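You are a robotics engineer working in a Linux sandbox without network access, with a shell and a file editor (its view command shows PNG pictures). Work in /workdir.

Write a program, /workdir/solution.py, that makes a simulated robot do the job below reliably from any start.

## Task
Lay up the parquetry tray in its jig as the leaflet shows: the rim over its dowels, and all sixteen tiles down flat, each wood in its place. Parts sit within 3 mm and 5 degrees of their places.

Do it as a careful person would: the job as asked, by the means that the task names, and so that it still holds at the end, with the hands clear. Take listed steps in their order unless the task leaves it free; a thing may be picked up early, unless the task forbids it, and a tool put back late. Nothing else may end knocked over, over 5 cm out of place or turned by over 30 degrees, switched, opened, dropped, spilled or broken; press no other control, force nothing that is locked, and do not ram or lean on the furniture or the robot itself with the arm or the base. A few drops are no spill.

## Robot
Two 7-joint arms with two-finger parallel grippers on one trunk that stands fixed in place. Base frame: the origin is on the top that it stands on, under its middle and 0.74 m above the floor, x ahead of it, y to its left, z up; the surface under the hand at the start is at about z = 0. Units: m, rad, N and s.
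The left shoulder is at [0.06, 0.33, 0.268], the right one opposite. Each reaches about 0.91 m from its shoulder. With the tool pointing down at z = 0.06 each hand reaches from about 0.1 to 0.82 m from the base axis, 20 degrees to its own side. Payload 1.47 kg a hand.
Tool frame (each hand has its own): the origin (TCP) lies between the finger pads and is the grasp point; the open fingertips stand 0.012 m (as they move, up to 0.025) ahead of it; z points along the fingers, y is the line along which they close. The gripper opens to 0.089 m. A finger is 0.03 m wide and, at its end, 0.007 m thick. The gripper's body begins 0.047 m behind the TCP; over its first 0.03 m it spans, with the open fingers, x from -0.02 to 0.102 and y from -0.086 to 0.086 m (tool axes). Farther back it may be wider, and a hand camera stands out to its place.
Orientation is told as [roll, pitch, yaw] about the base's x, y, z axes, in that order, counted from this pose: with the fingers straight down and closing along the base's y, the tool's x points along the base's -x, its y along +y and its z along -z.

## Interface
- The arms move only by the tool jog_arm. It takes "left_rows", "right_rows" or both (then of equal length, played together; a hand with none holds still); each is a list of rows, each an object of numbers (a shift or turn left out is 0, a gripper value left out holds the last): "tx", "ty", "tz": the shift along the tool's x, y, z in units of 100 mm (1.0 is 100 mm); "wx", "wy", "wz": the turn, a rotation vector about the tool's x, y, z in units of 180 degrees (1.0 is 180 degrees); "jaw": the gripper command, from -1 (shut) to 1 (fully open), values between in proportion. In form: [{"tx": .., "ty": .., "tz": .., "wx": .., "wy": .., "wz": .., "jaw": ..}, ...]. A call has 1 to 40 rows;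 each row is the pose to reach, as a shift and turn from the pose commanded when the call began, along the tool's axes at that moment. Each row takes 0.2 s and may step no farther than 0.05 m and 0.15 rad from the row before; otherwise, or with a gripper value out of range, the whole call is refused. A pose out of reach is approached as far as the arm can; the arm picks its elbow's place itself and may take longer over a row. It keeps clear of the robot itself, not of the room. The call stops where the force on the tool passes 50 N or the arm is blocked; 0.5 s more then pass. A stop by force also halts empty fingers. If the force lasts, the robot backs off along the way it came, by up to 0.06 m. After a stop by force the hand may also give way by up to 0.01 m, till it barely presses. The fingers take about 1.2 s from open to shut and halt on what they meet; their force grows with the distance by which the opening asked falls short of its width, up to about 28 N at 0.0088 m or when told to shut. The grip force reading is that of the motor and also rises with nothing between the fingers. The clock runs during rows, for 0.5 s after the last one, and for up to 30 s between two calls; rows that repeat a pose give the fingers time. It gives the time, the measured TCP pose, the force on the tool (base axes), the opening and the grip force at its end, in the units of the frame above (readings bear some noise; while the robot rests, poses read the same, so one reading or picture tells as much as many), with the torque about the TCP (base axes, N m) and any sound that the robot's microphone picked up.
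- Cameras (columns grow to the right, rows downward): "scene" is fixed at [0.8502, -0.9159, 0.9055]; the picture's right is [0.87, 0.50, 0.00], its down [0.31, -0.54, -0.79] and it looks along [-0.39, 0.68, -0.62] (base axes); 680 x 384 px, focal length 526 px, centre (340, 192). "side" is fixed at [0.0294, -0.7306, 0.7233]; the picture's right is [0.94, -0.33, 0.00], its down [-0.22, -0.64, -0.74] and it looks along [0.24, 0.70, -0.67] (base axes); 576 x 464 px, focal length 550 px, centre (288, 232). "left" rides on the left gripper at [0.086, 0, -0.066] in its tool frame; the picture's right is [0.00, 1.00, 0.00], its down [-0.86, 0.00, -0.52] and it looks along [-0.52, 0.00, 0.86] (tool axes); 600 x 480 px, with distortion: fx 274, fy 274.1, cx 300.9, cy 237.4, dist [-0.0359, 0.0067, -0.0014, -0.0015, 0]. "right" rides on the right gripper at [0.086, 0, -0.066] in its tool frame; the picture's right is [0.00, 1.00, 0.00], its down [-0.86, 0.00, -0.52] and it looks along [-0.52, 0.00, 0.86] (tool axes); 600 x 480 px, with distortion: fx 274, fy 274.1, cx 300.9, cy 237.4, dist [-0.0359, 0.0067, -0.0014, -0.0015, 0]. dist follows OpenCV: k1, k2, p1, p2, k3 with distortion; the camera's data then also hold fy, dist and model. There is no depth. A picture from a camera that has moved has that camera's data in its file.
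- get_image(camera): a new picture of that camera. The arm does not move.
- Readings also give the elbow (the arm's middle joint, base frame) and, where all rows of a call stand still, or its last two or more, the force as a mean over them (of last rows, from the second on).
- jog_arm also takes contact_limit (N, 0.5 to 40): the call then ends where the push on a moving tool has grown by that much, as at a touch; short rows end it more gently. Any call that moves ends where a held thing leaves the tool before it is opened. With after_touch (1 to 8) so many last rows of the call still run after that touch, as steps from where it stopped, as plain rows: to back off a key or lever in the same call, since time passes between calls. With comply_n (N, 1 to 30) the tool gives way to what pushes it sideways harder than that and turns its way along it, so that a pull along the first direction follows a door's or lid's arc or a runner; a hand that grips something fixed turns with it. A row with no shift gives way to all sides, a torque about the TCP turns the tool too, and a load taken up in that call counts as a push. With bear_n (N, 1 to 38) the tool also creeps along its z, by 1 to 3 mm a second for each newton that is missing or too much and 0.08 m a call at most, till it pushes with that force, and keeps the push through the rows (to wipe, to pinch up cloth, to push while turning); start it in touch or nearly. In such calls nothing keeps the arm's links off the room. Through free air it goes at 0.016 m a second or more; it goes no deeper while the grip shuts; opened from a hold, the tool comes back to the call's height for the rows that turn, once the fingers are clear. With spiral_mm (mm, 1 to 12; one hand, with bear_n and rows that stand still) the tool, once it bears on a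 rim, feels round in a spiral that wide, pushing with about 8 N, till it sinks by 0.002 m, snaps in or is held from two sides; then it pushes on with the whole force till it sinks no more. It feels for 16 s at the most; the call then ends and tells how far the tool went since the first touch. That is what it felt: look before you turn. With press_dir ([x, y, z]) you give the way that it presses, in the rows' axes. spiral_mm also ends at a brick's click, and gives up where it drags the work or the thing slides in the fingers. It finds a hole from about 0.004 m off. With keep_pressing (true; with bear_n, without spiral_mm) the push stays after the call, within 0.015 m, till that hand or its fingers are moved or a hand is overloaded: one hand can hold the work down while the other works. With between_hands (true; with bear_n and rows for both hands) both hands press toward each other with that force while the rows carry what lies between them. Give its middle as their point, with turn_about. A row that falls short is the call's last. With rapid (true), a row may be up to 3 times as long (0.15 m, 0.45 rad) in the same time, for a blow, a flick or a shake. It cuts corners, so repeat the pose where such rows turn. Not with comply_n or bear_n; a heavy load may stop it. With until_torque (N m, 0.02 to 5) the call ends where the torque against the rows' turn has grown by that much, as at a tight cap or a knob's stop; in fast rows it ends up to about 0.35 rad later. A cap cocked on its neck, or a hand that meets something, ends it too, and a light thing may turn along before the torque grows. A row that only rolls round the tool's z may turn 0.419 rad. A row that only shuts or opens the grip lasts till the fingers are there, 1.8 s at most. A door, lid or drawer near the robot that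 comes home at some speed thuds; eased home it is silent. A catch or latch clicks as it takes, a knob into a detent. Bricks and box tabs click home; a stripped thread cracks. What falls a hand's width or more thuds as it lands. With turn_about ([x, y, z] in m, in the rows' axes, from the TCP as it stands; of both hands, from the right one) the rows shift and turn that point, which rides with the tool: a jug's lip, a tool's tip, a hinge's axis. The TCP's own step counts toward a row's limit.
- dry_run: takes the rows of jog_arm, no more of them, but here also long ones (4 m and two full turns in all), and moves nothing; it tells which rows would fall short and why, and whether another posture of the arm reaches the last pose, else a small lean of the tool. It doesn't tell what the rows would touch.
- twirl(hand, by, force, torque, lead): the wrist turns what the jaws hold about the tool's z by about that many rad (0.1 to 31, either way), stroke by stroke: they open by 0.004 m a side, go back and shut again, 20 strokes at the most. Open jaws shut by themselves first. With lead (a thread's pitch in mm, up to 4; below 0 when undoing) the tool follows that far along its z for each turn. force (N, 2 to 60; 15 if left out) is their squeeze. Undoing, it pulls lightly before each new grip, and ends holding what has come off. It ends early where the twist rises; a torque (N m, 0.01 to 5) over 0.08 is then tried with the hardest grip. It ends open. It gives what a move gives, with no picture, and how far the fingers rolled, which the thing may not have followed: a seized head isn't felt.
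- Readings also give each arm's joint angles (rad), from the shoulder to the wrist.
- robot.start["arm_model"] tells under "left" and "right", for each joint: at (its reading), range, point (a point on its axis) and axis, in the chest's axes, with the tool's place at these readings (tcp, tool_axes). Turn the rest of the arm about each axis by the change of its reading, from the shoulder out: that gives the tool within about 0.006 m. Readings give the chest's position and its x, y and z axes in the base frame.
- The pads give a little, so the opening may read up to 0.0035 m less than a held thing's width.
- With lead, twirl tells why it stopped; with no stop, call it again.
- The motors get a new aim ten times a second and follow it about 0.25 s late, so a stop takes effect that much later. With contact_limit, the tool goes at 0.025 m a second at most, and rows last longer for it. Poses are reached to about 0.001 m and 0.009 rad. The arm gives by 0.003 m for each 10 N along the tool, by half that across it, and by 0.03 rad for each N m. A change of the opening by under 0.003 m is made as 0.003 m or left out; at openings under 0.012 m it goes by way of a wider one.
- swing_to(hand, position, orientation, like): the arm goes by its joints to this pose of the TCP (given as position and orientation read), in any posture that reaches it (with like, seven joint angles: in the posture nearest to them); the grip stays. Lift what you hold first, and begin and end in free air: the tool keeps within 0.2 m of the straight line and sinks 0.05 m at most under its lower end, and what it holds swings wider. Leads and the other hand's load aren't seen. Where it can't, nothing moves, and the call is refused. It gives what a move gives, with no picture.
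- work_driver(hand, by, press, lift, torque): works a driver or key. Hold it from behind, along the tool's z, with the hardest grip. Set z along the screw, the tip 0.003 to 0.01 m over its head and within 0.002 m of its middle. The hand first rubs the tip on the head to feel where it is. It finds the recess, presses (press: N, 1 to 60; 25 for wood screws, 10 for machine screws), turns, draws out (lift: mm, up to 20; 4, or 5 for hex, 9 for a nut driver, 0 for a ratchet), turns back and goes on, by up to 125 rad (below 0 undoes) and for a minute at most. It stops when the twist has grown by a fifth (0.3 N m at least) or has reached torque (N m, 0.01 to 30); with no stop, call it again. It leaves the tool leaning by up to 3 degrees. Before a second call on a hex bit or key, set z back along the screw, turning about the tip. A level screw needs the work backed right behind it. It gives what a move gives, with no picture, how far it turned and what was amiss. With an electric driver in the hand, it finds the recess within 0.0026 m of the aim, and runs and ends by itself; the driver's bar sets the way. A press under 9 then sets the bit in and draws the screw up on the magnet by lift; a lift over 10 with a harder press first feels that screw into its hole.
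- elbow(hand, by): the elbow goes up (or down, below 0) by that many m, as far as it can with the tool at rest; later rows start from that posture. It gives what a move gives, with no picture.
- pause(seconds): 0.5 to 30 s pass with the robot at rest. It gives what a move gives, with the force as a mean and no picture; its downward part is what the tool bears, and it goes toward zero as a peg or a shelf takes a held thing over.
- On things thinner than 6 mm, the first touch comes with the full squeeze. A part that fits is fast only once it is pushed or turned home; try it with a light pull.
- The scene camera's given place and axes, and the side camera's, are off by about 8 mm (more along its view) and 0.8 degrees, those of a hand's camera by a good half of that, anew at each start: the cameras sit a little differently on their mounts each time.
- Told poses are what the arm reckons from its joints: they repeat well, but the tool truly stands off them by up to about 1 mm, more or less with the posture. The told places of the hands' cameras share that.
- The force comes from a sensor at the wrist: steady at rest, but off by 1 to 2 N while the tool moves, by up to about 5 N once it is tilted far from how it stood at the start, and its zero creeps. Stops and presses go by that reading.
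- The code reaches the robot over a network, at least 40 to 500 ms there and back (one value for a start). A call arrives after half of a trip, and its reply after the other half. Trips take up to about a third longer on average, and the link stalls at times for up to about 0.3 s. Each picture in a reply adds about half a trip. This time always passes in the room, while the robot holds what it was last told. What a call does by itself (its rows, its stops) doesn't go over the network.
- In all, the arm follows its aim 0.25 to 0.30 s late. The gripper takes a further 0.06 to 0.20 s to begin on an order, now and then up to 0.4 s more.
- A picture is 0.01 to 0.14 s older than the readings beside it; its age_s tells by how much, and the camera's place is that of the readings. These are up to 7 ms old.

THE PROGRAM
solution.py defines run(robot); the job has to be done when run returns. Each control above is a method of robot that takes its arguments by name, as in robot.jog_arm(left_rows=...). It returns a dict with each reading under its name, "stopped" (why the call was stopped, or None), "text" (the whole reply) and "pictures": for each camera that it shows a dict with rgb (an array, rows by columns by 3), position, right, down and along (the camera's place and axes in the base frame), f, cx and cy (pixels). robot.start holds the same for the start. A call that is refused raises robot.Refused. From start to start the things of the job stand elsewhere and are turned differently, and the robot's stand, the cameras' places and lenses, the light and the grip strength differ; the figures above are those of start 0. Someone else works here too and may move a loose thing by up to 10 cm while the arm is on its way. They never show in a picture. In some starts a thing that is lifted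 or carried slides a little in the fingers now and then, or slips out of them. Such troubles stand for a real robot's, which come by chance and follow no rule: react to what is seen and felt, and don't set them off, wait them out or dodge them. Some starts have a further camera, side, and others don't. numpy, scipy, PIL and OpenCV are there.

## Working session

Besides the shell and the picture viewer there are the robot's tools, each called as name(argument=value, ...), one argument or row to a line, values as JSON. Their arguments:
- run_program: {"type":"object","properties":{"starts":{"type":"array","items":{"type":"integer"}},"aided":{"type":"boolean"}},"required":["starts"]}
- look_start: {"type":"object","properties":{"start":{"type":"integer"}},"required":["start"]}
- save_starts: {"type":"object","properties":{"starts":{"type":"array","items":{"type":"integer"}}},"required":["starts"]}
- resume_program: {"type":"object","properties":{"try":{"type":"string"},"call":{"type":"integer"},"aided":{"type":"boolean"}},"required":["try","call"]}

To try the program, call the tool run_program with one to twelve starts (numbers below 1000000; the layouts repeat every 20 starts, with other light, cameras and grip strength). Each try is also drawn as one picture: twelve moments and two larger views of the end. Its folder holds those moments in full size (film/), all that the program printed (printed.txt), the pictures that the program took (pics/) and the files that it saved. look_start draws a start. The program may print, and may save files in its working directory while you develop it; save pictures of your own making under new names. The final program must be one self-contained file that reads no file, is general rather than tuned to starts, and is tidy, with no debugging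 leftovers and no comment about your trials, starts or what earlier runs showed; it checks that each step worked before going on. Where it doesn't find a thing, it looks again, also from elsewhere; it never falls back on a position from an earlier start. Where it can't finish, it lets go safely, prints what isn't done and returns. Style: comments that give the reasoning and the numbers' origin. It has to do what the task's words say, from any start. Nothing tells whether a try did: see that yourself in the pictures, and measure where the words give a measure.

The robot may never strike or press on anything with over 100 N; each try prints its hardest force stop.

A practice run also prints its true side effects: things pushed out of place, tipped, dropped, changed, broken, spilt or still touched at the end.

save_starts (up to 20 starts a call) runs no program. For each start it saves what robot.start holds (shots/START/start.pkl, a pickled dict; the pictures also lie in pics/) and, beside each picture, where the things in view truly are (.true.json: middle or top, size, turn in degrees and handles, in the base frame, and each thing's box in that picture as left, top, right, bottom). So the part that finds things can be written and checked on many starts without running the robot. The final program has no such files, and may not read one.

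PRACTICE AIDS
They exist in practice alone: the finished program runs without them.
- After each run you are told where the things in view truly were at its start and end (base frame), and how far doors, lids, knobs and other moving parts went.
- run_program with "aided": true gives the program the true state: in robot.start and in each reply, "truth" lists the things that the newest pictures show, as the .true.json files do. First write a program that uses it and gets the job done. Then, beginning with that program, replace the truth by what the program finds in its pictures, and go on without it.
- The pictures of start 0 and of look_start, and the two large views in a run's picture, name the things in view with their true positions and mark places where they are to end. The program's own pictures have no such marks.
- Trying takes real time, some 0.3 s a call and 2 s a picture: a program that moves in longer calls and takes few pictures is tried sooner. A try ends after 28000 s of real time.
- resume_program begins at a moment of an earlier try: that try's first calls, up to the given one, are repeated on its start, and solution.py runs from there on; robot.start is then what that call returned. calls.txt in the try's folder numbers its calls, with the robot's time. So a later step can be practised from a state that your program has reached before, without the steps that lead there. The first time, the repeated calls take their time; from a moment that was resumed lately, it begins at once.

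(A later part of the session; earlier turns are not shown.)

run_program(
  starts=[400,402,404,406,408,410,411,413,414,417,418,419],
)

```text
start 400: the program ran to its end; ended at 1340 s after 689 calls; force stops 0; side effects: none; picture: runs/025_start400/film.png
truly, at the start (base frame, m): rim rail middle [0.475, 0.18, 0.013], turned -82.0 degrees; rim end middle [0.337, -0.381, 0.013], turned -88.0 degrees; rim rail middle [0.486, -0.01, 0.013], turned -90.0 degrees; rim end middle [0.384, 0.588, 0.013], turned 61.0 degrees; maple tile middle [0.465, 0.342, 0.007], turned -121.0 degrees; maple tile middle [0.386, -0.142, 0.007], turned -61.0 degrees; maple tile middle [0.386, 0.434, 0.007], turned -120.0 degrees; maple tile middle [0.125, -0.135, 0.007], turned -45.0 degrees; maple tile middle [0.307, 0.342, 0.007], turned -120.0 degrees; maple tile middle [0.386, -0.234, 0.007], turned -57.0 degrees; walnut tile middle [0.149, 0.252, 0.007], turned -104.0 degrees; walnut tile middle [0.465, 0.434, 0.007], turned -119.0 degrees; walnut tile middle [0.202, 0.429, 0.007], turned -139.0 degrees; walnut tile middle [0.31, -0.262, 0.007], turned -93.0 degrees; walnut tile middle [0.557, -0.205, 0.007], turned -62.0 degrees; walnut tile middle [0.386, 0.342, 0.007], turned -119.0 degrees
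truly, at the end (base frame, m): rim rail middle [0.406, 0.099, 0.032], turned 90.0 degrees; rim end middle [0.31, -0.021, 0.032], turned -90.0 degrees; rim rail middle [0.214, 0.1, 0.032], turned -90.0 degrees; rim end middle [0.311, 0.22, 0.032], turned 90.0 degrees; maple tile middle [0.332, 0.112, 0.026], turned 60.0 degrees; maple tile middle [0.245, 0.162, 0.026], turned -120.0 degrees; maple tile middle [0.245, 0.112, 0.026], turned -120.0 degrees; maple tile middle [0.376, 0.037, 0.026], turned -120.0 degrees; maple tile middle [0.325, 0.27, 0.016], turned 130.0 degrees; maple tile middle [0.289, 0.187, 0.026], turned 60.0 degrees; walnut tile middle [0.149, 0.252, 0.007], turned -104.0 degrees; walnut tile middle [0.288, 0.113, 0.026], turned 120.0 degrees; walnut tile middle [0.244, 0.037, 0.026], turned 120.0 degrees; walnut tile middle [0.375, 0.162, 0.026], turned 120.0 degrees; walnut tile middle [0.332, 0.187, 0.026], turned -60.0 degrees; walnut tile middle [0.375, 0.112, 0.026], turned 120.0 degrees
Stopped: the right arm fell short
Not laid: maple tile at (-22, -62) mm in the jig
Not laid: walnut tile at (22, -62) mm in the jig

start 402: the program ran to its end; ended at 835 s after 525 calls; force stops 0; side effects: none; picture: runs/025_start402/film.png
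truly, at the start (base frame, m): rim rail middle [0.467, 0.094, 0.013], turned -87.0 degrees; rim end middle [0.33, -0.502, 0.013], turned -115.0 degrees; rim rail middle [0.49, -0.098, 0.013], turned -92.0 degrees; rim end middle [0.272, 0.475, 0.013], turned 105.0 degrees; maple tile middle [0.465, 0.242, 0.007], turned -121.0 degrees; maple tile middle [0.384, -0.237, 0.007], turned -79.0 degrees; maple tile middle [0.386, 0.334, 0.007], turned -120.0 degrees; maple tile middle [0.137, -0.142, 0.007], turned -56.0 degrees; maple tile middle [0.307, 0.242, 0.007], turned -120.0 degrees; maple tile middle [0.386, -0.334, 0.007], turned -57.0 degrees; walnut tile middle [0.11, 0.205, 0.007], turned -105.0 degrees; walnut tile middle [0.504, 0.338, 0.007], turned -118.0 degrees; walnut tile middle [0.209, 0.299, 0.007], turned -109.0 degrees; walnut tile middle [0.307, -0.334, 0.007], turned -62.0 degrees; walnut tile middle [0.55, -0.324, 0.007], turned -86.0 degrees; walnut tile middle [0.386, 0.242, 0.007], turned -119.0 degrees
truly, at the end (base frame, m): rim rail middle [0.406, 0.0, 0.032], turned 90.0 degrees; rim end middle [0.31, -0.119, 0.032], turned -90.0 degrees; rim rail middle [0.214, 0.001, 0.032], turned -90.0 degrees; rim end middle [0.31, 0.121, 0.032], turned 90.0 degrees; maple tile middle [0.332, 0.014, 0.026], turned -120.0 degrees; maple tile middle [0.245, 0.063, 0.026], turned -120.0 degrees; maple tile middle [0.375, -0.062, 0.026], turned 60.0 degrees; maple tile middle [0.288, -0.062, 0.026], turned -120.0 degrees; maple tile middle [0.245, 0.013, 0.026], turned -120.0 degrees; maple tile middle [0.289, 0.088, 0.026], turned 60.0 degrees; walnut tile middle [0.245, -0.062, 0.026], turned -60.0 degrees; walnut tile middle [0.288, 0.014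, 0.026], turned 120.0 degrees; walnut tile middle [0.332, -0.062, 0.026], turned 120.0 degrees; walnut tile middle [0.375, 0.063, 0.026], turned -60.0 degrees; walnut tile middle [0.332, 0.088, 0.026], turned -60.0 degrees; walnut tile middle [0.375, 0.014, 0.026], turned -60.0 degrees

start 404: the program ran to its end; ended at 939 s after 580 calls; force stops 0; side effects: none; picture: runs/025_start404/film.png
truly, at the start (base frame, m): rim rail middle [0.487, 0.107, 0.013], turned -111.0 degrees; rim end middle [0.221, -0.483, 0.013], turned -72.0 degrees; rim rail middle [0.477, -0.094, 0.013], turned -82.0 degrees; rim end middle [0.231, 0.463, 0.013], turned 89.0 degrees; maple tile middle [0.465, 0.242, 0.007], turned -121.0 degrees; maple tile middle [0.381, -0.229, 0.007], turned -78.0 degrees; maple tile middle [0.386, 0.334, 0.007], turned -120.0 degrees; maple tile middle [0.185, -0.233, 0.007], turned -68.0 degrees; maple tile middle [0.307, 0.242, 0.007], turned -120.0 degrees; maple tile middle [0.386, -0.334, 0.007], turned -57.0 degrees; walnut tile middle [0.127, 0.207, 0.007], turned -111.0 degrees; walnut tile middle [0.474, 0.366, 0.007], turned -153.0 degrees; walnut tile middle [0.166, 0.339, 0.007], turned -134.0 degrees; walnut tile middle [0.307, -0.339, 0.007], turned -65.0 degrees; walnut tile middle [0.551, -0.283, 0.007], turned -71.0 degrees; walnut tile middle [0.386, 0.242, 0.007], turned -119.0 degrees
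truly, at the end (base frame, m): rim rail middle [0.406, 0.0, 0.032], turned 90.0 degrees; rim end middle [0.31, -0.12, 0.032], turned -90.0 degrees; rim rail middle [0.215, 0.001, 0.032], turned -90.0 degrees; rim end middle [0.31, 0.121, 0.032], turned 90.0 degrees; maple tile middle [0.332, 0.014, 0.026], turned -120.0 degrees; maple tile middle [0.245, 0.063, 0.026], turned -120.0 degrees; maple tile middle [0.375, -0.062, 0.026], turned 60.0 degrees; maple tile middle [0.288, -0.062, 0.026], turned -120.0 degrees; maple tile middle [0.245, 0.013, 0.026], turned -120.0 degrees; maple tile middle [0.289, 0.088, 0.026], turned 60.0 degrees; walnut tile middle [0.245, -0.061, 0.026], turned -60.0 degrees; walnut tile middle [0.288, 0.014, 0.026], turned 120.0 degrees; walnut tile middle [0.332, -0.062, 0.026], turned 120.0 degrees; walnut tile middle [0.375, 0.063, 0.026], turned -60.0 degrees; walnut tile middle [0.332, 0.088, 0.026], turned 120.0 degrees; walnut tile middle [0.375, 0.013, 0.026], turned -60.0 degrees
Laid, but not seen within 3 mm and 5 degrees of its place: walnut tile at (-22, 12) mm in the jig

start 406: the program ran to its end; ended at 794 s after 511 calls; force stops 0; side effects: none; picture: runs/025_start406/film.png
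truly, at the start (base frame, m): rim rail middle [0.455, 0.088, 0.013], turned -96.0 degrees; rim end middle [0.32, -0.481, 0.013], turned -77.0 degrees; rim rail middle [0.492, -0.108, 0.013], turned -85.0 degrees; rim end middle [0.284, 0.465, 0.013], turned 92.0 degrees; maple tile middle [0.465, 0.242, 0.007], turned -121.0 degrees; maple tile middle [0.386, -0.242, 0.007], turned -61.0 degrees; maple tile middle [0.386, 0.334, 0.007], turned -120.0 degrees; maple tile middle [0.142, -0.238, 0.007], turned -86.0 degrees; maple tile middle [0.308, 0.218, 0.007], turned -113.0 degrees; maple tile middle [0.386, -0.334, 0.007], turned -57.0 degrees; walnut tile middle [0.104, 0.138, 0.007], turned -133.0 degrees; walnut tile middle [0.563, 0.32, 0.007], turned -87.0 degrees; walnut tile middle [0.182, 0.287, 0.007], turned -121.0 degrees; walnut tile middle [0.23, -0.233, 0.007], turned -75.0 degrees; walnut tile middle [0.517, -0.352, 0.007], turned -56.0 degrees; walnut tile middle [0.386, 0.242, 0.007], turned -119.0 degrees
truly, at the end (base frame, m): rim rail middle [0.214, 0.0, 0.032], turned -90.0 degrees; rim end middle [0.31, -0.12, 0.032], turned -90.0 degrees; rim rail middle [0.405, 0.0, 0.032], turned 90.0 degrees; rim end middle [0.31, 0.12, 0.032], turned 90.0 degrees; maple tile middle [0.245, 0.013, 0.026], turned -120.0 degrees; maple tile middle [0.245, 0.063, 0.026], turned -120.0 degrees; maple tile middle [0.331, 0.014, 0.026], turned -120.0 degrees; maple tile middle [0.288, -0.062, 0.026], turned -120.0 degrees; maple tile middle [0.374, -0.062, 0.026], turned -120.0 degrees; maple tile middle [0.288, 0.088, 0.026], turned 60.0 degrees; walnut tile middle [0.245, -0.062, 0.026], turned -60.0 degrees; walnut tile middle [0.374, 0.063, 0.026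], turned -60.0 degrees; walnut tile middle [0.331, -0.062, 0.026], turned 120.0 degrees; walnut tile middle [0.374, 0.013, 0.026], turned -60.0 degrees; walnut tile middle [0.331, 0.088, 0.026], turned 120.0 degrees; walnut tile middle [0.288, 0.014, 0.026], turned 120.0 degrees

start 408: the program ran to its end; ended at 1015 s after 540 calls; force stops 0; side effects: none; picture: runs/025_start408/film.png
truly, at the start (base frame, m): rim rail middle [0.476, -0.003, 0.013], turned -92.0 degrees; rim end middle [0.238, -0.566, 0.013], turned -84.0 degrees; rim rail middle [0.481, -0.207, 0.013], turned -89.0 degrees; rim end middle [0.294, 0.356, 0.013], turned 83.0 degrees; maple tile middle [0.465, 0.142, 0.007], turned -121.0 degrees; maple tile middle [0.386, -0.342, 0.007], turned -61.0 degrees; maple tile middle [0.386, 0.234, 0.007], turned -120.0 degrees; maple tile middle [0.194, -0.34, 0.007], turned -70.0 degrees; maple tile middle [0.307, 0.129, 0.007], turned -112.0 degrees; maple tile middle [0.386, -0.434, 0.007], turned -57.0 degrees; walnut tile middle [0.184, 0.111, 0.007], turned -141.0 degrees; walnut tile middle [0.484, 0.248, 0.007], turned -120.0 degrees; walnut tile middle [0.156, 0.229, 0.007], turned -116.0 degrees; walnut tile middle [0.307, -0.434, 0.007], turned -62.0 degrees; walnut tile middle [0.475, -0.449, 0.007], turned -53.0 degrees; walnut tile middle [0.386, 0.142, 0.007], turned -119.0 degrees
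truly, at the end (base frame, m): rim rail middle [0.405, -0.1, 0.032], turned 90.0 degrees; rim end middle [0.31, -0.22, 0.032], turned -90.0 degrees; rim rail middle [0.214, -0.1, 0.032], turned -90.0 degrees; rim end middle [0.31, 0.02, 0.032], turned 90.0 degrees; maple tile middle [0.332, -0.086, 0.026], turned -120.0 degrees; maple tile middle [0.245, -0.087, 0.026], turned 60.0 degrees; maple tile middle [0.375, -0.162, 0.026], turned -120.0 degrees; maple tile middle [0.288, -0.162, 0.026], turned 60.0 degrees; maple tile middle [0.245, -0.037, 0.026], turned -120.0 degrees; maple tile middle [0.288, -0.012, 0.026], turned 60.0 degrees; walnut tile middle [0.245, -0.162, 0.026], turned -60.0 degrees; walnut tile middle [0.375, -0.087, 0.026], turned -60.0 degrees; walnut tile middle [0.332, -0.162, 0.026], turned -60.0 degrees; walnut tile middle [0.288, -0.087, 0.026], turned 120.0 degrees; walnut tile middle [0.331, -0.012, 0.026], turned 120.0 degrees; walnut tile middle [0.374, -0.037, 0.026], turned 120.0 degrees

start 410: the program ran to its end; ended at 757 s after 490 calls; force stops 0; side effects: none; picture: runs/025_start410/film.png
truly, at the start (base frame, m): rim rail middle [0.468, 0.078, 0.013], turned -105.0 degrees; rim end middle [0.424, -0.472, 0.013], turned -86.0 degrees; rim rail middle [0.481, -0.108, 0.013], turned -94.0 degrees; rim end middle [0.312, 0.493, 0.013], turned 103.0 degrees; maple tile middle [0.465, 0.242, 0.007], turned -121.0 degrees; maple tile middle [0.386, -0.242, 0.007], turned -61.0 degrees; maple tile middle [0.398, 0.361, 0.007], turned -95.0 degrees; maple tile middle [0.12, -0.122, 0.007], turned -42.0 degrees; maple tile middle [0.307, 0.242, 0.007], turned -120.0 degrees; maple tile middle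 [0.386, -0.334, 0.007], turned -57.0 degrees; walnut tile middle [0.156, 0.15, 0.007], turned -98.0 degrees; walnut tile middle [0.483, 0.361, 0.007], turned -128.0 degrees; walnut tile middle [0.2, 0.275, 0.007], turned -80.0 degrees; walnut tile middle [0.307, -0.334, 0.007], turned -62.0 degrees; walnut tile middle [0.512, -0.338, 0.007], turned -53.0 degrees; walnut tile middle [0.386, 0.242, 0.007], turned -119.0 degrees
truly, at the end (base frame, m): rim rail middle [0.405, 0.0, 0.032], turned 90.0 degrees; rim end middle [0.31, -0.12, 0.032], turned -90.0 degrees; rim rail middle [0.214, 0.0, 0.032], turned -90.0 degrees; rim end middle [0.31, 0.12, 0.032], turned 90.0 degrees; maple tile middle [0.375, -0.062, 0.026], turned -120.0 degrees; maple tile middle [0.245, 0.063, 0.026], turned -120.0 degrees; maple tile middle [0.332, 0.014, 0.026], turned -120.0 degrees; maple tile middle [0.288, -0.062, 0.026], turned 60.0 degrees; maple tile middle [0.245, 0.013, 0.026], turned -120.0 degrees; maple tile middle [0.288, 0.088, 0.026], turned 60.0 degrees; walnut tile middle [0.332, -0.062, 0.026], turned -60.0 degrees; walnut tile middle [0.288, 0.014, 0.026], turned 120.0 degrees; walnut tile middle [0.245, -0.062, 0.026], turned -60.0 degrees; walnut tile middle [0.374, 0.063, 0.026], turned -60.0 degrees; walnut tile middle [0.331, 0.088, 0.026], turned 120.0 degrees; walnut tile middle [0.374, 0.013, 0.026], turned -60.0 degrees

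start 411: the program ran to its end; ended at 724 s after 470 calls; force stops 0; side effects: none; picture: runs/025_start411/film.png
truly, at the start (base frame, m): rim rail middle [0.467, -0.009, 0.013], turned -97.0 degrees; rim end middle [0.282, -0.559, 0.013], turned -86.0 degrees; rim rail middle [0.482, -0.198, 0.013], turned -78.0 degrees; rim end middle [0.449, 0.381, 0.013], turned 107.0 degrees; maple tile middle [0.465, 0.142, 0.007], turned -121.0 degrees; maple tile middle [0.389, -0.325, 0.007], turned -69.0 degrees; maple tile middle [0.386, 0.234, 0.007], turned -120.0 degrees; maple tile middle [0.185, -0.327, 0.007], turned -71.0 degrees; maple tile middle [0.307, 0.142, 0.007], turned -120.0 degrees; maple tile middle [0.386, -0.434, 0.007], turned -57.0 degrees; walnut tile middle [0.129, 0.136, 0.007], turned -124.0 degrees; walnut tile middle [0.525, 0.235, 0.007], turned -117.0 degrees; walnut tile middle [0.225, 0.218, 0.007], turned -104.0 degrees; walnut tile middle [0.307, -0.434, 0.007], turned -62.0 degrees; walnut tile middle [0.527, -0.437, 0.007], turned -83.0 degrees; walnut tile middle [0.382, 0.138, 0.007], turned -104.0 degrees
truly, at the end (base frame, m): rim rail middle [0.405, -0.1, 0.032], turned 90.0 degrees; rim end middle [0.31, -0.22, 0.032], turned -90.0 degrees; rim rail middle [0.214, -0.1, 0.032], turned -90.0 degrees; rim end middle [0.309, 0.02, 0.032], turned 90.0 degrees; maple tile middle [0.331, -0.087, 0.026], turned -120.0 degrees; maple tile middle [0.245, -0.087, 0.026], turned -120.0 degrees; maple tile middle [0.375, -0.162, 0.026], turned -119.0 degrees; maple tile middle [0.288, -0.163, 0.026], turned 60.0 degrees; maple tile middle [0.288, -0.012, 0.026], turned -120.0 degrees; maple tile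 middle [0.245, -0.038, 0.026], turned 60.0 degrees; walnut tile middle [0.245, -0.162, 0.026], turned -60.0 degrees; walnut tile middle [0.374, -0.087, 0.026], turned -60.0 degrees; walnut tile middle [0.332, -0.161, 0.026], turned -59.0 degrees; walnut tile middle [0.288, -0.086, 0.026], turned 120.0 degrees; walnut tile middle [0.374, -0.037, 0.026], turned -60.0 degrees; walnut tile middle [0.331, -0.012, 0.026], turned -60.0 degrees

start 413: the program ran to its end; ended at 1292 s after 635 calls; force stops 0; side effects: none; picture: runs/025_start413/film.png
truly, at the start (base frame, m): rim rail middle [0.492, 0.101, 0.013], turned -84.0 degrees; rim end middle [0.25, -0.488, 0.013], turned -74.0 degrees; rim rail middle [0.479, -0.089, 0.013], turned -82.0 degrees; rim end middle [0.279, 0.485, 0.013], turned 96.0 degrees; maple tile middle [0.465, 0.242, 0.007], turned -121.0 degrees; maple tile middle [0.38, -0.231, 0.007], turned -76.0 degrees; maple tile middle [0.386, 0.334, 0.007], turned -120.0 degrees; maple tile middle [0.18, -0.229, 0.007], turned -69.0 degrees; maple tile middle [0.307, 0.242, 0.007], turned -120.0 degrees; maple tile middle [0.386, -0.334, 0.007], turned -57.0 degrees; walnut tile middle [0.157, 0.232, 0.007], turned -140.0 degrees; walnut tile middle [0.486, 0.345, 0.007], turned -93.0 degrees; walnut tile middle [0.219, 0.336, 0.007], turned -131.0 degrees; walnut tile middle [0.307, -0.334, 0.007], turned -62.0 degrees; walnut tile middle [0.47, -0.374, 0.007], turned -56.0 degrees; walnut tile middle [0.386, 0.242, 0.007], turned -119.0 degrees
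truly, at the end (base frame, m): rim rail middle [0.406, 0.001, 0.032], turned 90.0 degrees; rim end middle [0.31, -0.12, 0.032], turned -90.0 degrees; rim rail middle [0.214, 0.001, 0.032], turned -90.0 degrees; rim end middle [0.31, 0.121, 0.032], turned 90.0 degrees; maple tile middle [0.332, 0.014, 0.026], turned -120.0 degrees; maple tile middle [0.245, 0.013, 0.026], turned 60.0 degrees; maple tile middle [0.375, -0.061, 0.026], turned 60.0 degrees; maple tile middle [0.288, -0.062, 0.026], turned -120.0 degrees; maple tile middle [0.288, 0.088, 0.026], turned -120.0 degrees; maple tile middle [0.245, 0.063, 0.026], turned 60.0 degrees; walnut tile middle [0.331, -0.062, 0.026], turned 119.0 degrees; walnut tile middle [0.288, 0.014, 0.026], turned 120.0 degrees; walnut tile middle [0.245, -0.061, 0.026], turned 120.0 degrees; walnut tile middle [0.375, 0.063, 0.026], turned -60.0 degrees; walnut tile middle [0.331, 0.088, 0.026], turned 120.0 degrees; walnut tile middle [0.375, 0.014, 0.026], turned -60.0 degrees

start 414: the program ran to its end; ended at 892 s after 490 calls; force stops 0; side effects: none; picture: runs/025_start414/film.png
truly, at the start (base frame, m): rim rail middle [0.414, 0.332, 0.013], turned -92.0 degrees; rim end middle [0.341, -0.246, 0.013], turned -122.0 degrees; rim rail middle [0.424, 0.146, 0.013], turned -104.0 degrees; rim end middle [0.21, 0.749, 0.013], turned 101.0 degrees; maple tile middle [0.415, 0.492, 0.007], turned -121.0 degrees; maple tile middle [0.336, 0.008, 0.007], turned -61.0 degrees; maple tile middle [0.336, 0.584, 0.007], turned -120.0 degrees; maple tile middle [0.117, 0.034, 0.007], turned -22.0 degrees; maple tile middle [0.257, 0.484, 0.007], turned -117.0 degrees; maple tile middle [0.336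, -0.084, 0.007], turned -57.0 degrees; walnut tile middle [0.102, 0.464, 0.007], turned -132.0 degrees; walnut tile middle [0.434, 0.626, 0.007], turned -88.0 degrees; walnut tile middle [0.143, 0.615, 0.007], turned -109.0 degrees; walnut tile middle [0.257, -0.084, 0.007], turned -62.0 degrees; walnut tile middle [0.415, -0.084, 0.007], turned -62.0 degrees; walnut tile middle [0.336, 0.492, 0.007], turned -119.0 degrees
truly, at the end (base frame, m): rim rail middle [0.356, 0.251, 0.032], turned 90.0 degrees; rim end middle [0.26, 0.13, 0.032], turned -90.0 degrees; rim rail middle [0.165, 0.25, 0.032], turned -90.0 degrees; rim end middle [0.26, 0.371, 0.032], turned 90.0 degrees; maple tile middle [0.239, 0.338, 0.026], turned -120.0 degrees; maple tile middle [0.195, 0.263, 0.026], turned 60.0 degrees; maple tile middle [0.195, 0.313, 0.026], turned -120.0 degrees; maple tile middle [0.239, 0.188, 0.026], turned -120.0 degrees; maple tile middle [0.325, 0.188, 0.026], turned 60.0 degrees; maple tile middle [0.282, 0.264, 0.026], turned 60.0 degrees; walnut tile middle [0.282, 0.188, 0.026], turned 120.0 degrees; walnut tile middle [0.281, 0.338, 0.026], turned 120.0 degrees; walnut tile middle [0.195, 0.188, 0.026], turned 120.0 degrees; walnut tile middle [0.324, 0.313, 0.026], turned -60.0 degrees; walnut tile middle [0.325, 0.264, 0.026], turned -60.0 degrees; walnut tile middle [0.238, 0.264, 0.026], turned 120.0 degrees

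start 417: the program ran to its end; ended at 892 s after 549 calls; force stops 0; side effects: none; picture: runs/025_start417/film.png
truly, at the start (base frame, m): rim rail middle [0.467, 0.088, 0.013], turned -96.0 degrees; rim end middle [0.354, -0.457, 0.013], turned -88.0 degrees; rim rail middle [0.494, -0.109, 0.013], turned -89.0 degrees; rim end middle [0.306, 0.495, 0.013], turned 88.0 degrees; maple tile middle [0.465, 0.242, 0.007], turned -121.0 degrees; maple tile middle [0.386, -0.242, 0.007], turned -61.0 degrees; maple tile middle [0.386, 0.334, 0.007], turned -120.0 degrees; maple tile middle [0.166, -0.211, 0.007], turned -88.0 degrees; maple tile middle [0.307, 0.242, 0.007], turned -120.0 degrees; maple tile middle [0.386, -0.334, 0.007], turned -57.0 degrees; walnut tile middle [0.187, 0.222, 0.007], turned -157.0 degrees; walnut tile middle [0.493, 0.366, 0.007], turned -145.0 degrees; walnut tile middle [0.203, 0.328, 0.007], turned -132.0 degrees; walnut tile middle [0.307, -0.334, 0.007], turned -62.0 degrees; walnut tile middle [0.491, -0.342, 0.007], turned -86.0 degrees; walnut tile middle [0.386, 0.242, 0.007], turned -119.0 degrees
truly, at the end (base frame, m): rim rail middle [0.405, 0.0, 0.032], turned 90.0 degrees; rim end middle [0.31, -0.12, 0.032], turned -90.0 degrees; rim rail middle [0.214, 0.001, 0.032], turned -90.0 degrees; rim end middle [0.31, 0.121, 0.032], turned 90.0 degrees; maple tile middle [0.332, 0.014, 0.026], turned -120.0 degrees; maple tile middle [0.245, 0.063, 0.026], turned -120.0 degrees; maple tile middle [0.375, -0.062, 0.026], turned 60.0 degrees; maple tile middle [0.288, -0.062, 0.026], turned -120.0 degrees; maple tile middle [0.245, 0.014, 0.026], turned -120.0 degrees; maple tile middle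 [0.289, 0.088, 0.026], turned 60.0 degrees; walnut tile middle [0.245, -0.062, 0.026], turned 120.0 degrees; walnut tile middle [0.288, 0.014, 0.026], turned 120.0 degrees; walnut tile middle [0.331, -0.062, 0.026], turned 119.0 degrees; walnut tile middle [0.375, 0.063, 0.026], turned -60.0 degrees; walnut tile middle [0.331, 0.088, 0.026], turned -60.0 degrees; walnut tile middle [0.375, 0.014, 0.026], turned -60.0 degrees

start 418: the program ran to its end; ended at 932 s after 559 calls; force stops 0; side effects: none; picture: runs/025_start418/film.png
truly, at the start (base frame, m): rim rail middle [0.493, 0.002, 0.013], turned -93.0 degrees; rim end middle [0.339, -0.583, 0.013], turned -79.0 degrees; rim rail middle [0.479, -0.186, 0.013], turned -82.0 degrees; rim end middle [0.308, 0.392, 0.013], turned 93.0 degrees; maple tile middle [0.465, 0.142, 0.007], turned -121.0 degrees; maple tile middle [0.386, -0.342, 0.007], turned -61.0 degrees; maple tile middle [0.386, 0.234, 0.007], turned -120.0 degrees; maple tile middle [0.168, -0.318, 0.007], turned -83.0 degrees; maple tile middle [0.307, 0.142, 0.007], turned -120.0 degrees; maple tile middle [0.386, -0.434, 0.007], turned -57.0 degrees; walnut tile middle [0.181, 0.122, 0.007], turned -127.0 degrees; walnut tile middle [0.483, 0.267, 0.007], turned -94.0 degrees; walnut tile middle [0.161, 0.232, 0.007], turned -140.0 degrees; walnut tile middle [0.307, -0.434, 0.007], turned -62.0 degrees; walnut tile middle [0.511, -0.447, 0.007], turned -96.0 degrees; walnut tile middle [0.386, 0.142, 0.007], turned -119.0 degrees
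truly, at the end (base frame, m): rim rail middle [0.405, -0.1, 0.032], turned 90.0 degrees; rim end middle [0.309, -0.22, 0.032], turned -90.0 degrees; rim rail middle [0.214, -0.099, 0.032], turned -90.0 degrees; rim end middle [0.31, 0.02, 0.032], turned 90.0 degrees; maple tile middle [0.331, -0.086, 0.026], turned -120.0 degrees; maple tile middle [0.245, -0.087, 0.026], turned -120.0 degrees; maple tile middle [0.374, -0.161, 0.026], turned -119.0 degrees; maple tile middle [0.288, -0.162, 0.026], turned 60.0 degrees; maple tile middle [0.288, -0.012, 0.026], turned -120.0 degrees; maple tile middle [0.245, -0.037, 0.026], turned 60.0 degrees; walnut tile middle [0.245, -0.162, 0.026], turned -60.0 degrees; walnut tile middle [0.374, -0.087, 0.026], turned -60.0 degrees; walnut tile middle [0.331, -0.162, 0.026], turned 120.0 degrees; walnut tile middle [0.288, -0.086, 0.026], turned 120.0 degrees; walnut tile middle [0.331, -0.012, 0.026], turned -60.0 degrees; walnut tile middle [0.374, -0.037, 0.026], turned 120.0 degrees

start 419: the program ran to its end; ended at 830 s after 539 calls; force stops 0; side effects: none; picture: runs/025_start419/film.png
truly, at the start (base frame, m): rim rail middle [0.503, 0.099, 0.013], turned -85.0 degrees; rim end middle [0.442, -0.473, 0.013], turned -87.0 degrees; rim rail middle [0.488, -0.101, 0.013], turned -88.0 degrees; rim end middle [0.381, 0.482, 0.013], turned 90.0 degrees; maple tile middle [0.465, 0.242, 0.007], turned -121.0 degrees; maple tile middle [0.386, -0.242, 0.007], turned -61.0 degrees; maple tile middle [0.386, 0.334, 0.007], turned -120.0 degrees; maple tile middle [0.189, -0.232, 0.007], turned -48.0 degrees; maple tile middle [0.307, 0.242, 0.007], turned -120.0 degrees; maple tile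 middle [0.386, -0.334, 0.007], turned -57.0 degrees; walnut tile middle [0.184, 0.228, 0.007], turned -112.0 degrees; walnut tile middle [0.461, 0.352, 0.007], turned -106.0 degrees; walnut tile middle [0.171, 0.353, 0.007], turned -144.0 degrees; walnut tile middle [0.307, -0.334, 0.007], turned -62.0 degrees; walnut tile middle [0.554, -0.295, 0.007], turned -75.0 degrees; walnut tile middle [0.385, 0.217, 0.007], turned -112.0 degrees
truly, at the end (base frame, m): rim rail middle [0.406, 0.001, 0.032], turned 90.0 degrees; rim end middle [0.31, -0.12, 0.032], turned -90.0 degrees; rim rail middle [0.214, 0.001, 0.032], turned -90.0 degrees; rim end middle [0.31, 0.121, 0.032], turned 90.0 degrees; maple tile middle [0.332, 0.014, 0.026], turned -120.0 degrees; maple tile middle [0.245, 0.063, 0.026], turned -120.0 degrees; maple tile middle [0.375, -0.062, 0.026], turned 60.0 degrees; maple tile middle [0.288, -0.062, 0.026], turned -120.0 degrees; maple tile middle [0.245, 0.013, 0.026], turned -120.0 degrees; maple tile middle [0.289, 0.088, 0.026], turned 60.0 degrees; walnut tile middle [0.245, -0.062, 0.026], turned -60.0 degrees; walnut tile middle [0.288, 0.014, 0.026], turned 120.0 degrees; walnut tile middle [0.332, -0.062, 0.026], turned 120.0 degrees; walnut tile middle [0.375, 0.063, 0.026], turned -60.0 degrees; walnut tile middle [0.331, 0.088, 0.026], turned -60.0 degrees; walnut tile middle [0.375, 0.014, 0.026], turned -60.0 degrees
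```

```bash
cd /workdir; ls runs | tail -15; ls runs/025_start400; cat runs/025_start400/printed.txt; tail -30 runs/025_start400/calls.txt | cut -c1-220
```

```text
024_start55
024_start57
024_start59
025_start400
025_start402
025_start404
025_start406
025_start408
025_start410
025_start411
025_start413
025_start414
025_start417
025_start418
025_start419
calls.txt
film
film.png
pics
printed.txt
solution.py
Stopped: the right arm fell short
Not laid: maple tile at (-22, -62) mm in the jig
Not laid: walnut tile at (22, -62) mm in the jig
660 1266.6 s get_image
661 1268.0 s jog_arm
662 1269.2 s jog_arm
663 1274.2 s jog_arm
664 1275.3 s elbow
665 1277.2 s swing_to
666 1282.4 s jog_arm
667 1284.0 s jog_arm
668 1284.3 s get_image
669 1287.7 s jog_arm
670 1289.2 s elbow
671 1289.5 s get_image
672 1293.0 s jog_arm
673 1294.6 s elbow
674 1294.9 s get_image
675 1305.9 s jog_arm
676 1307.2 s elbow
677 1310.0 s swing_to
678 1316.2 s jog_arm
679 1319.8 s jog_arm
680 1321.3 s elbow
681 1321.5 s get_image
682 1322.9 s jog_arm
683 1323.9 s jog_arm
684 1331.8 s jog_arm
685 1333.4 s jog_arm
686 1334.8 s elbow
687 1336.6 s jog_arm
688 1337.8 s elbow
689 1339.4 s swing_to
```

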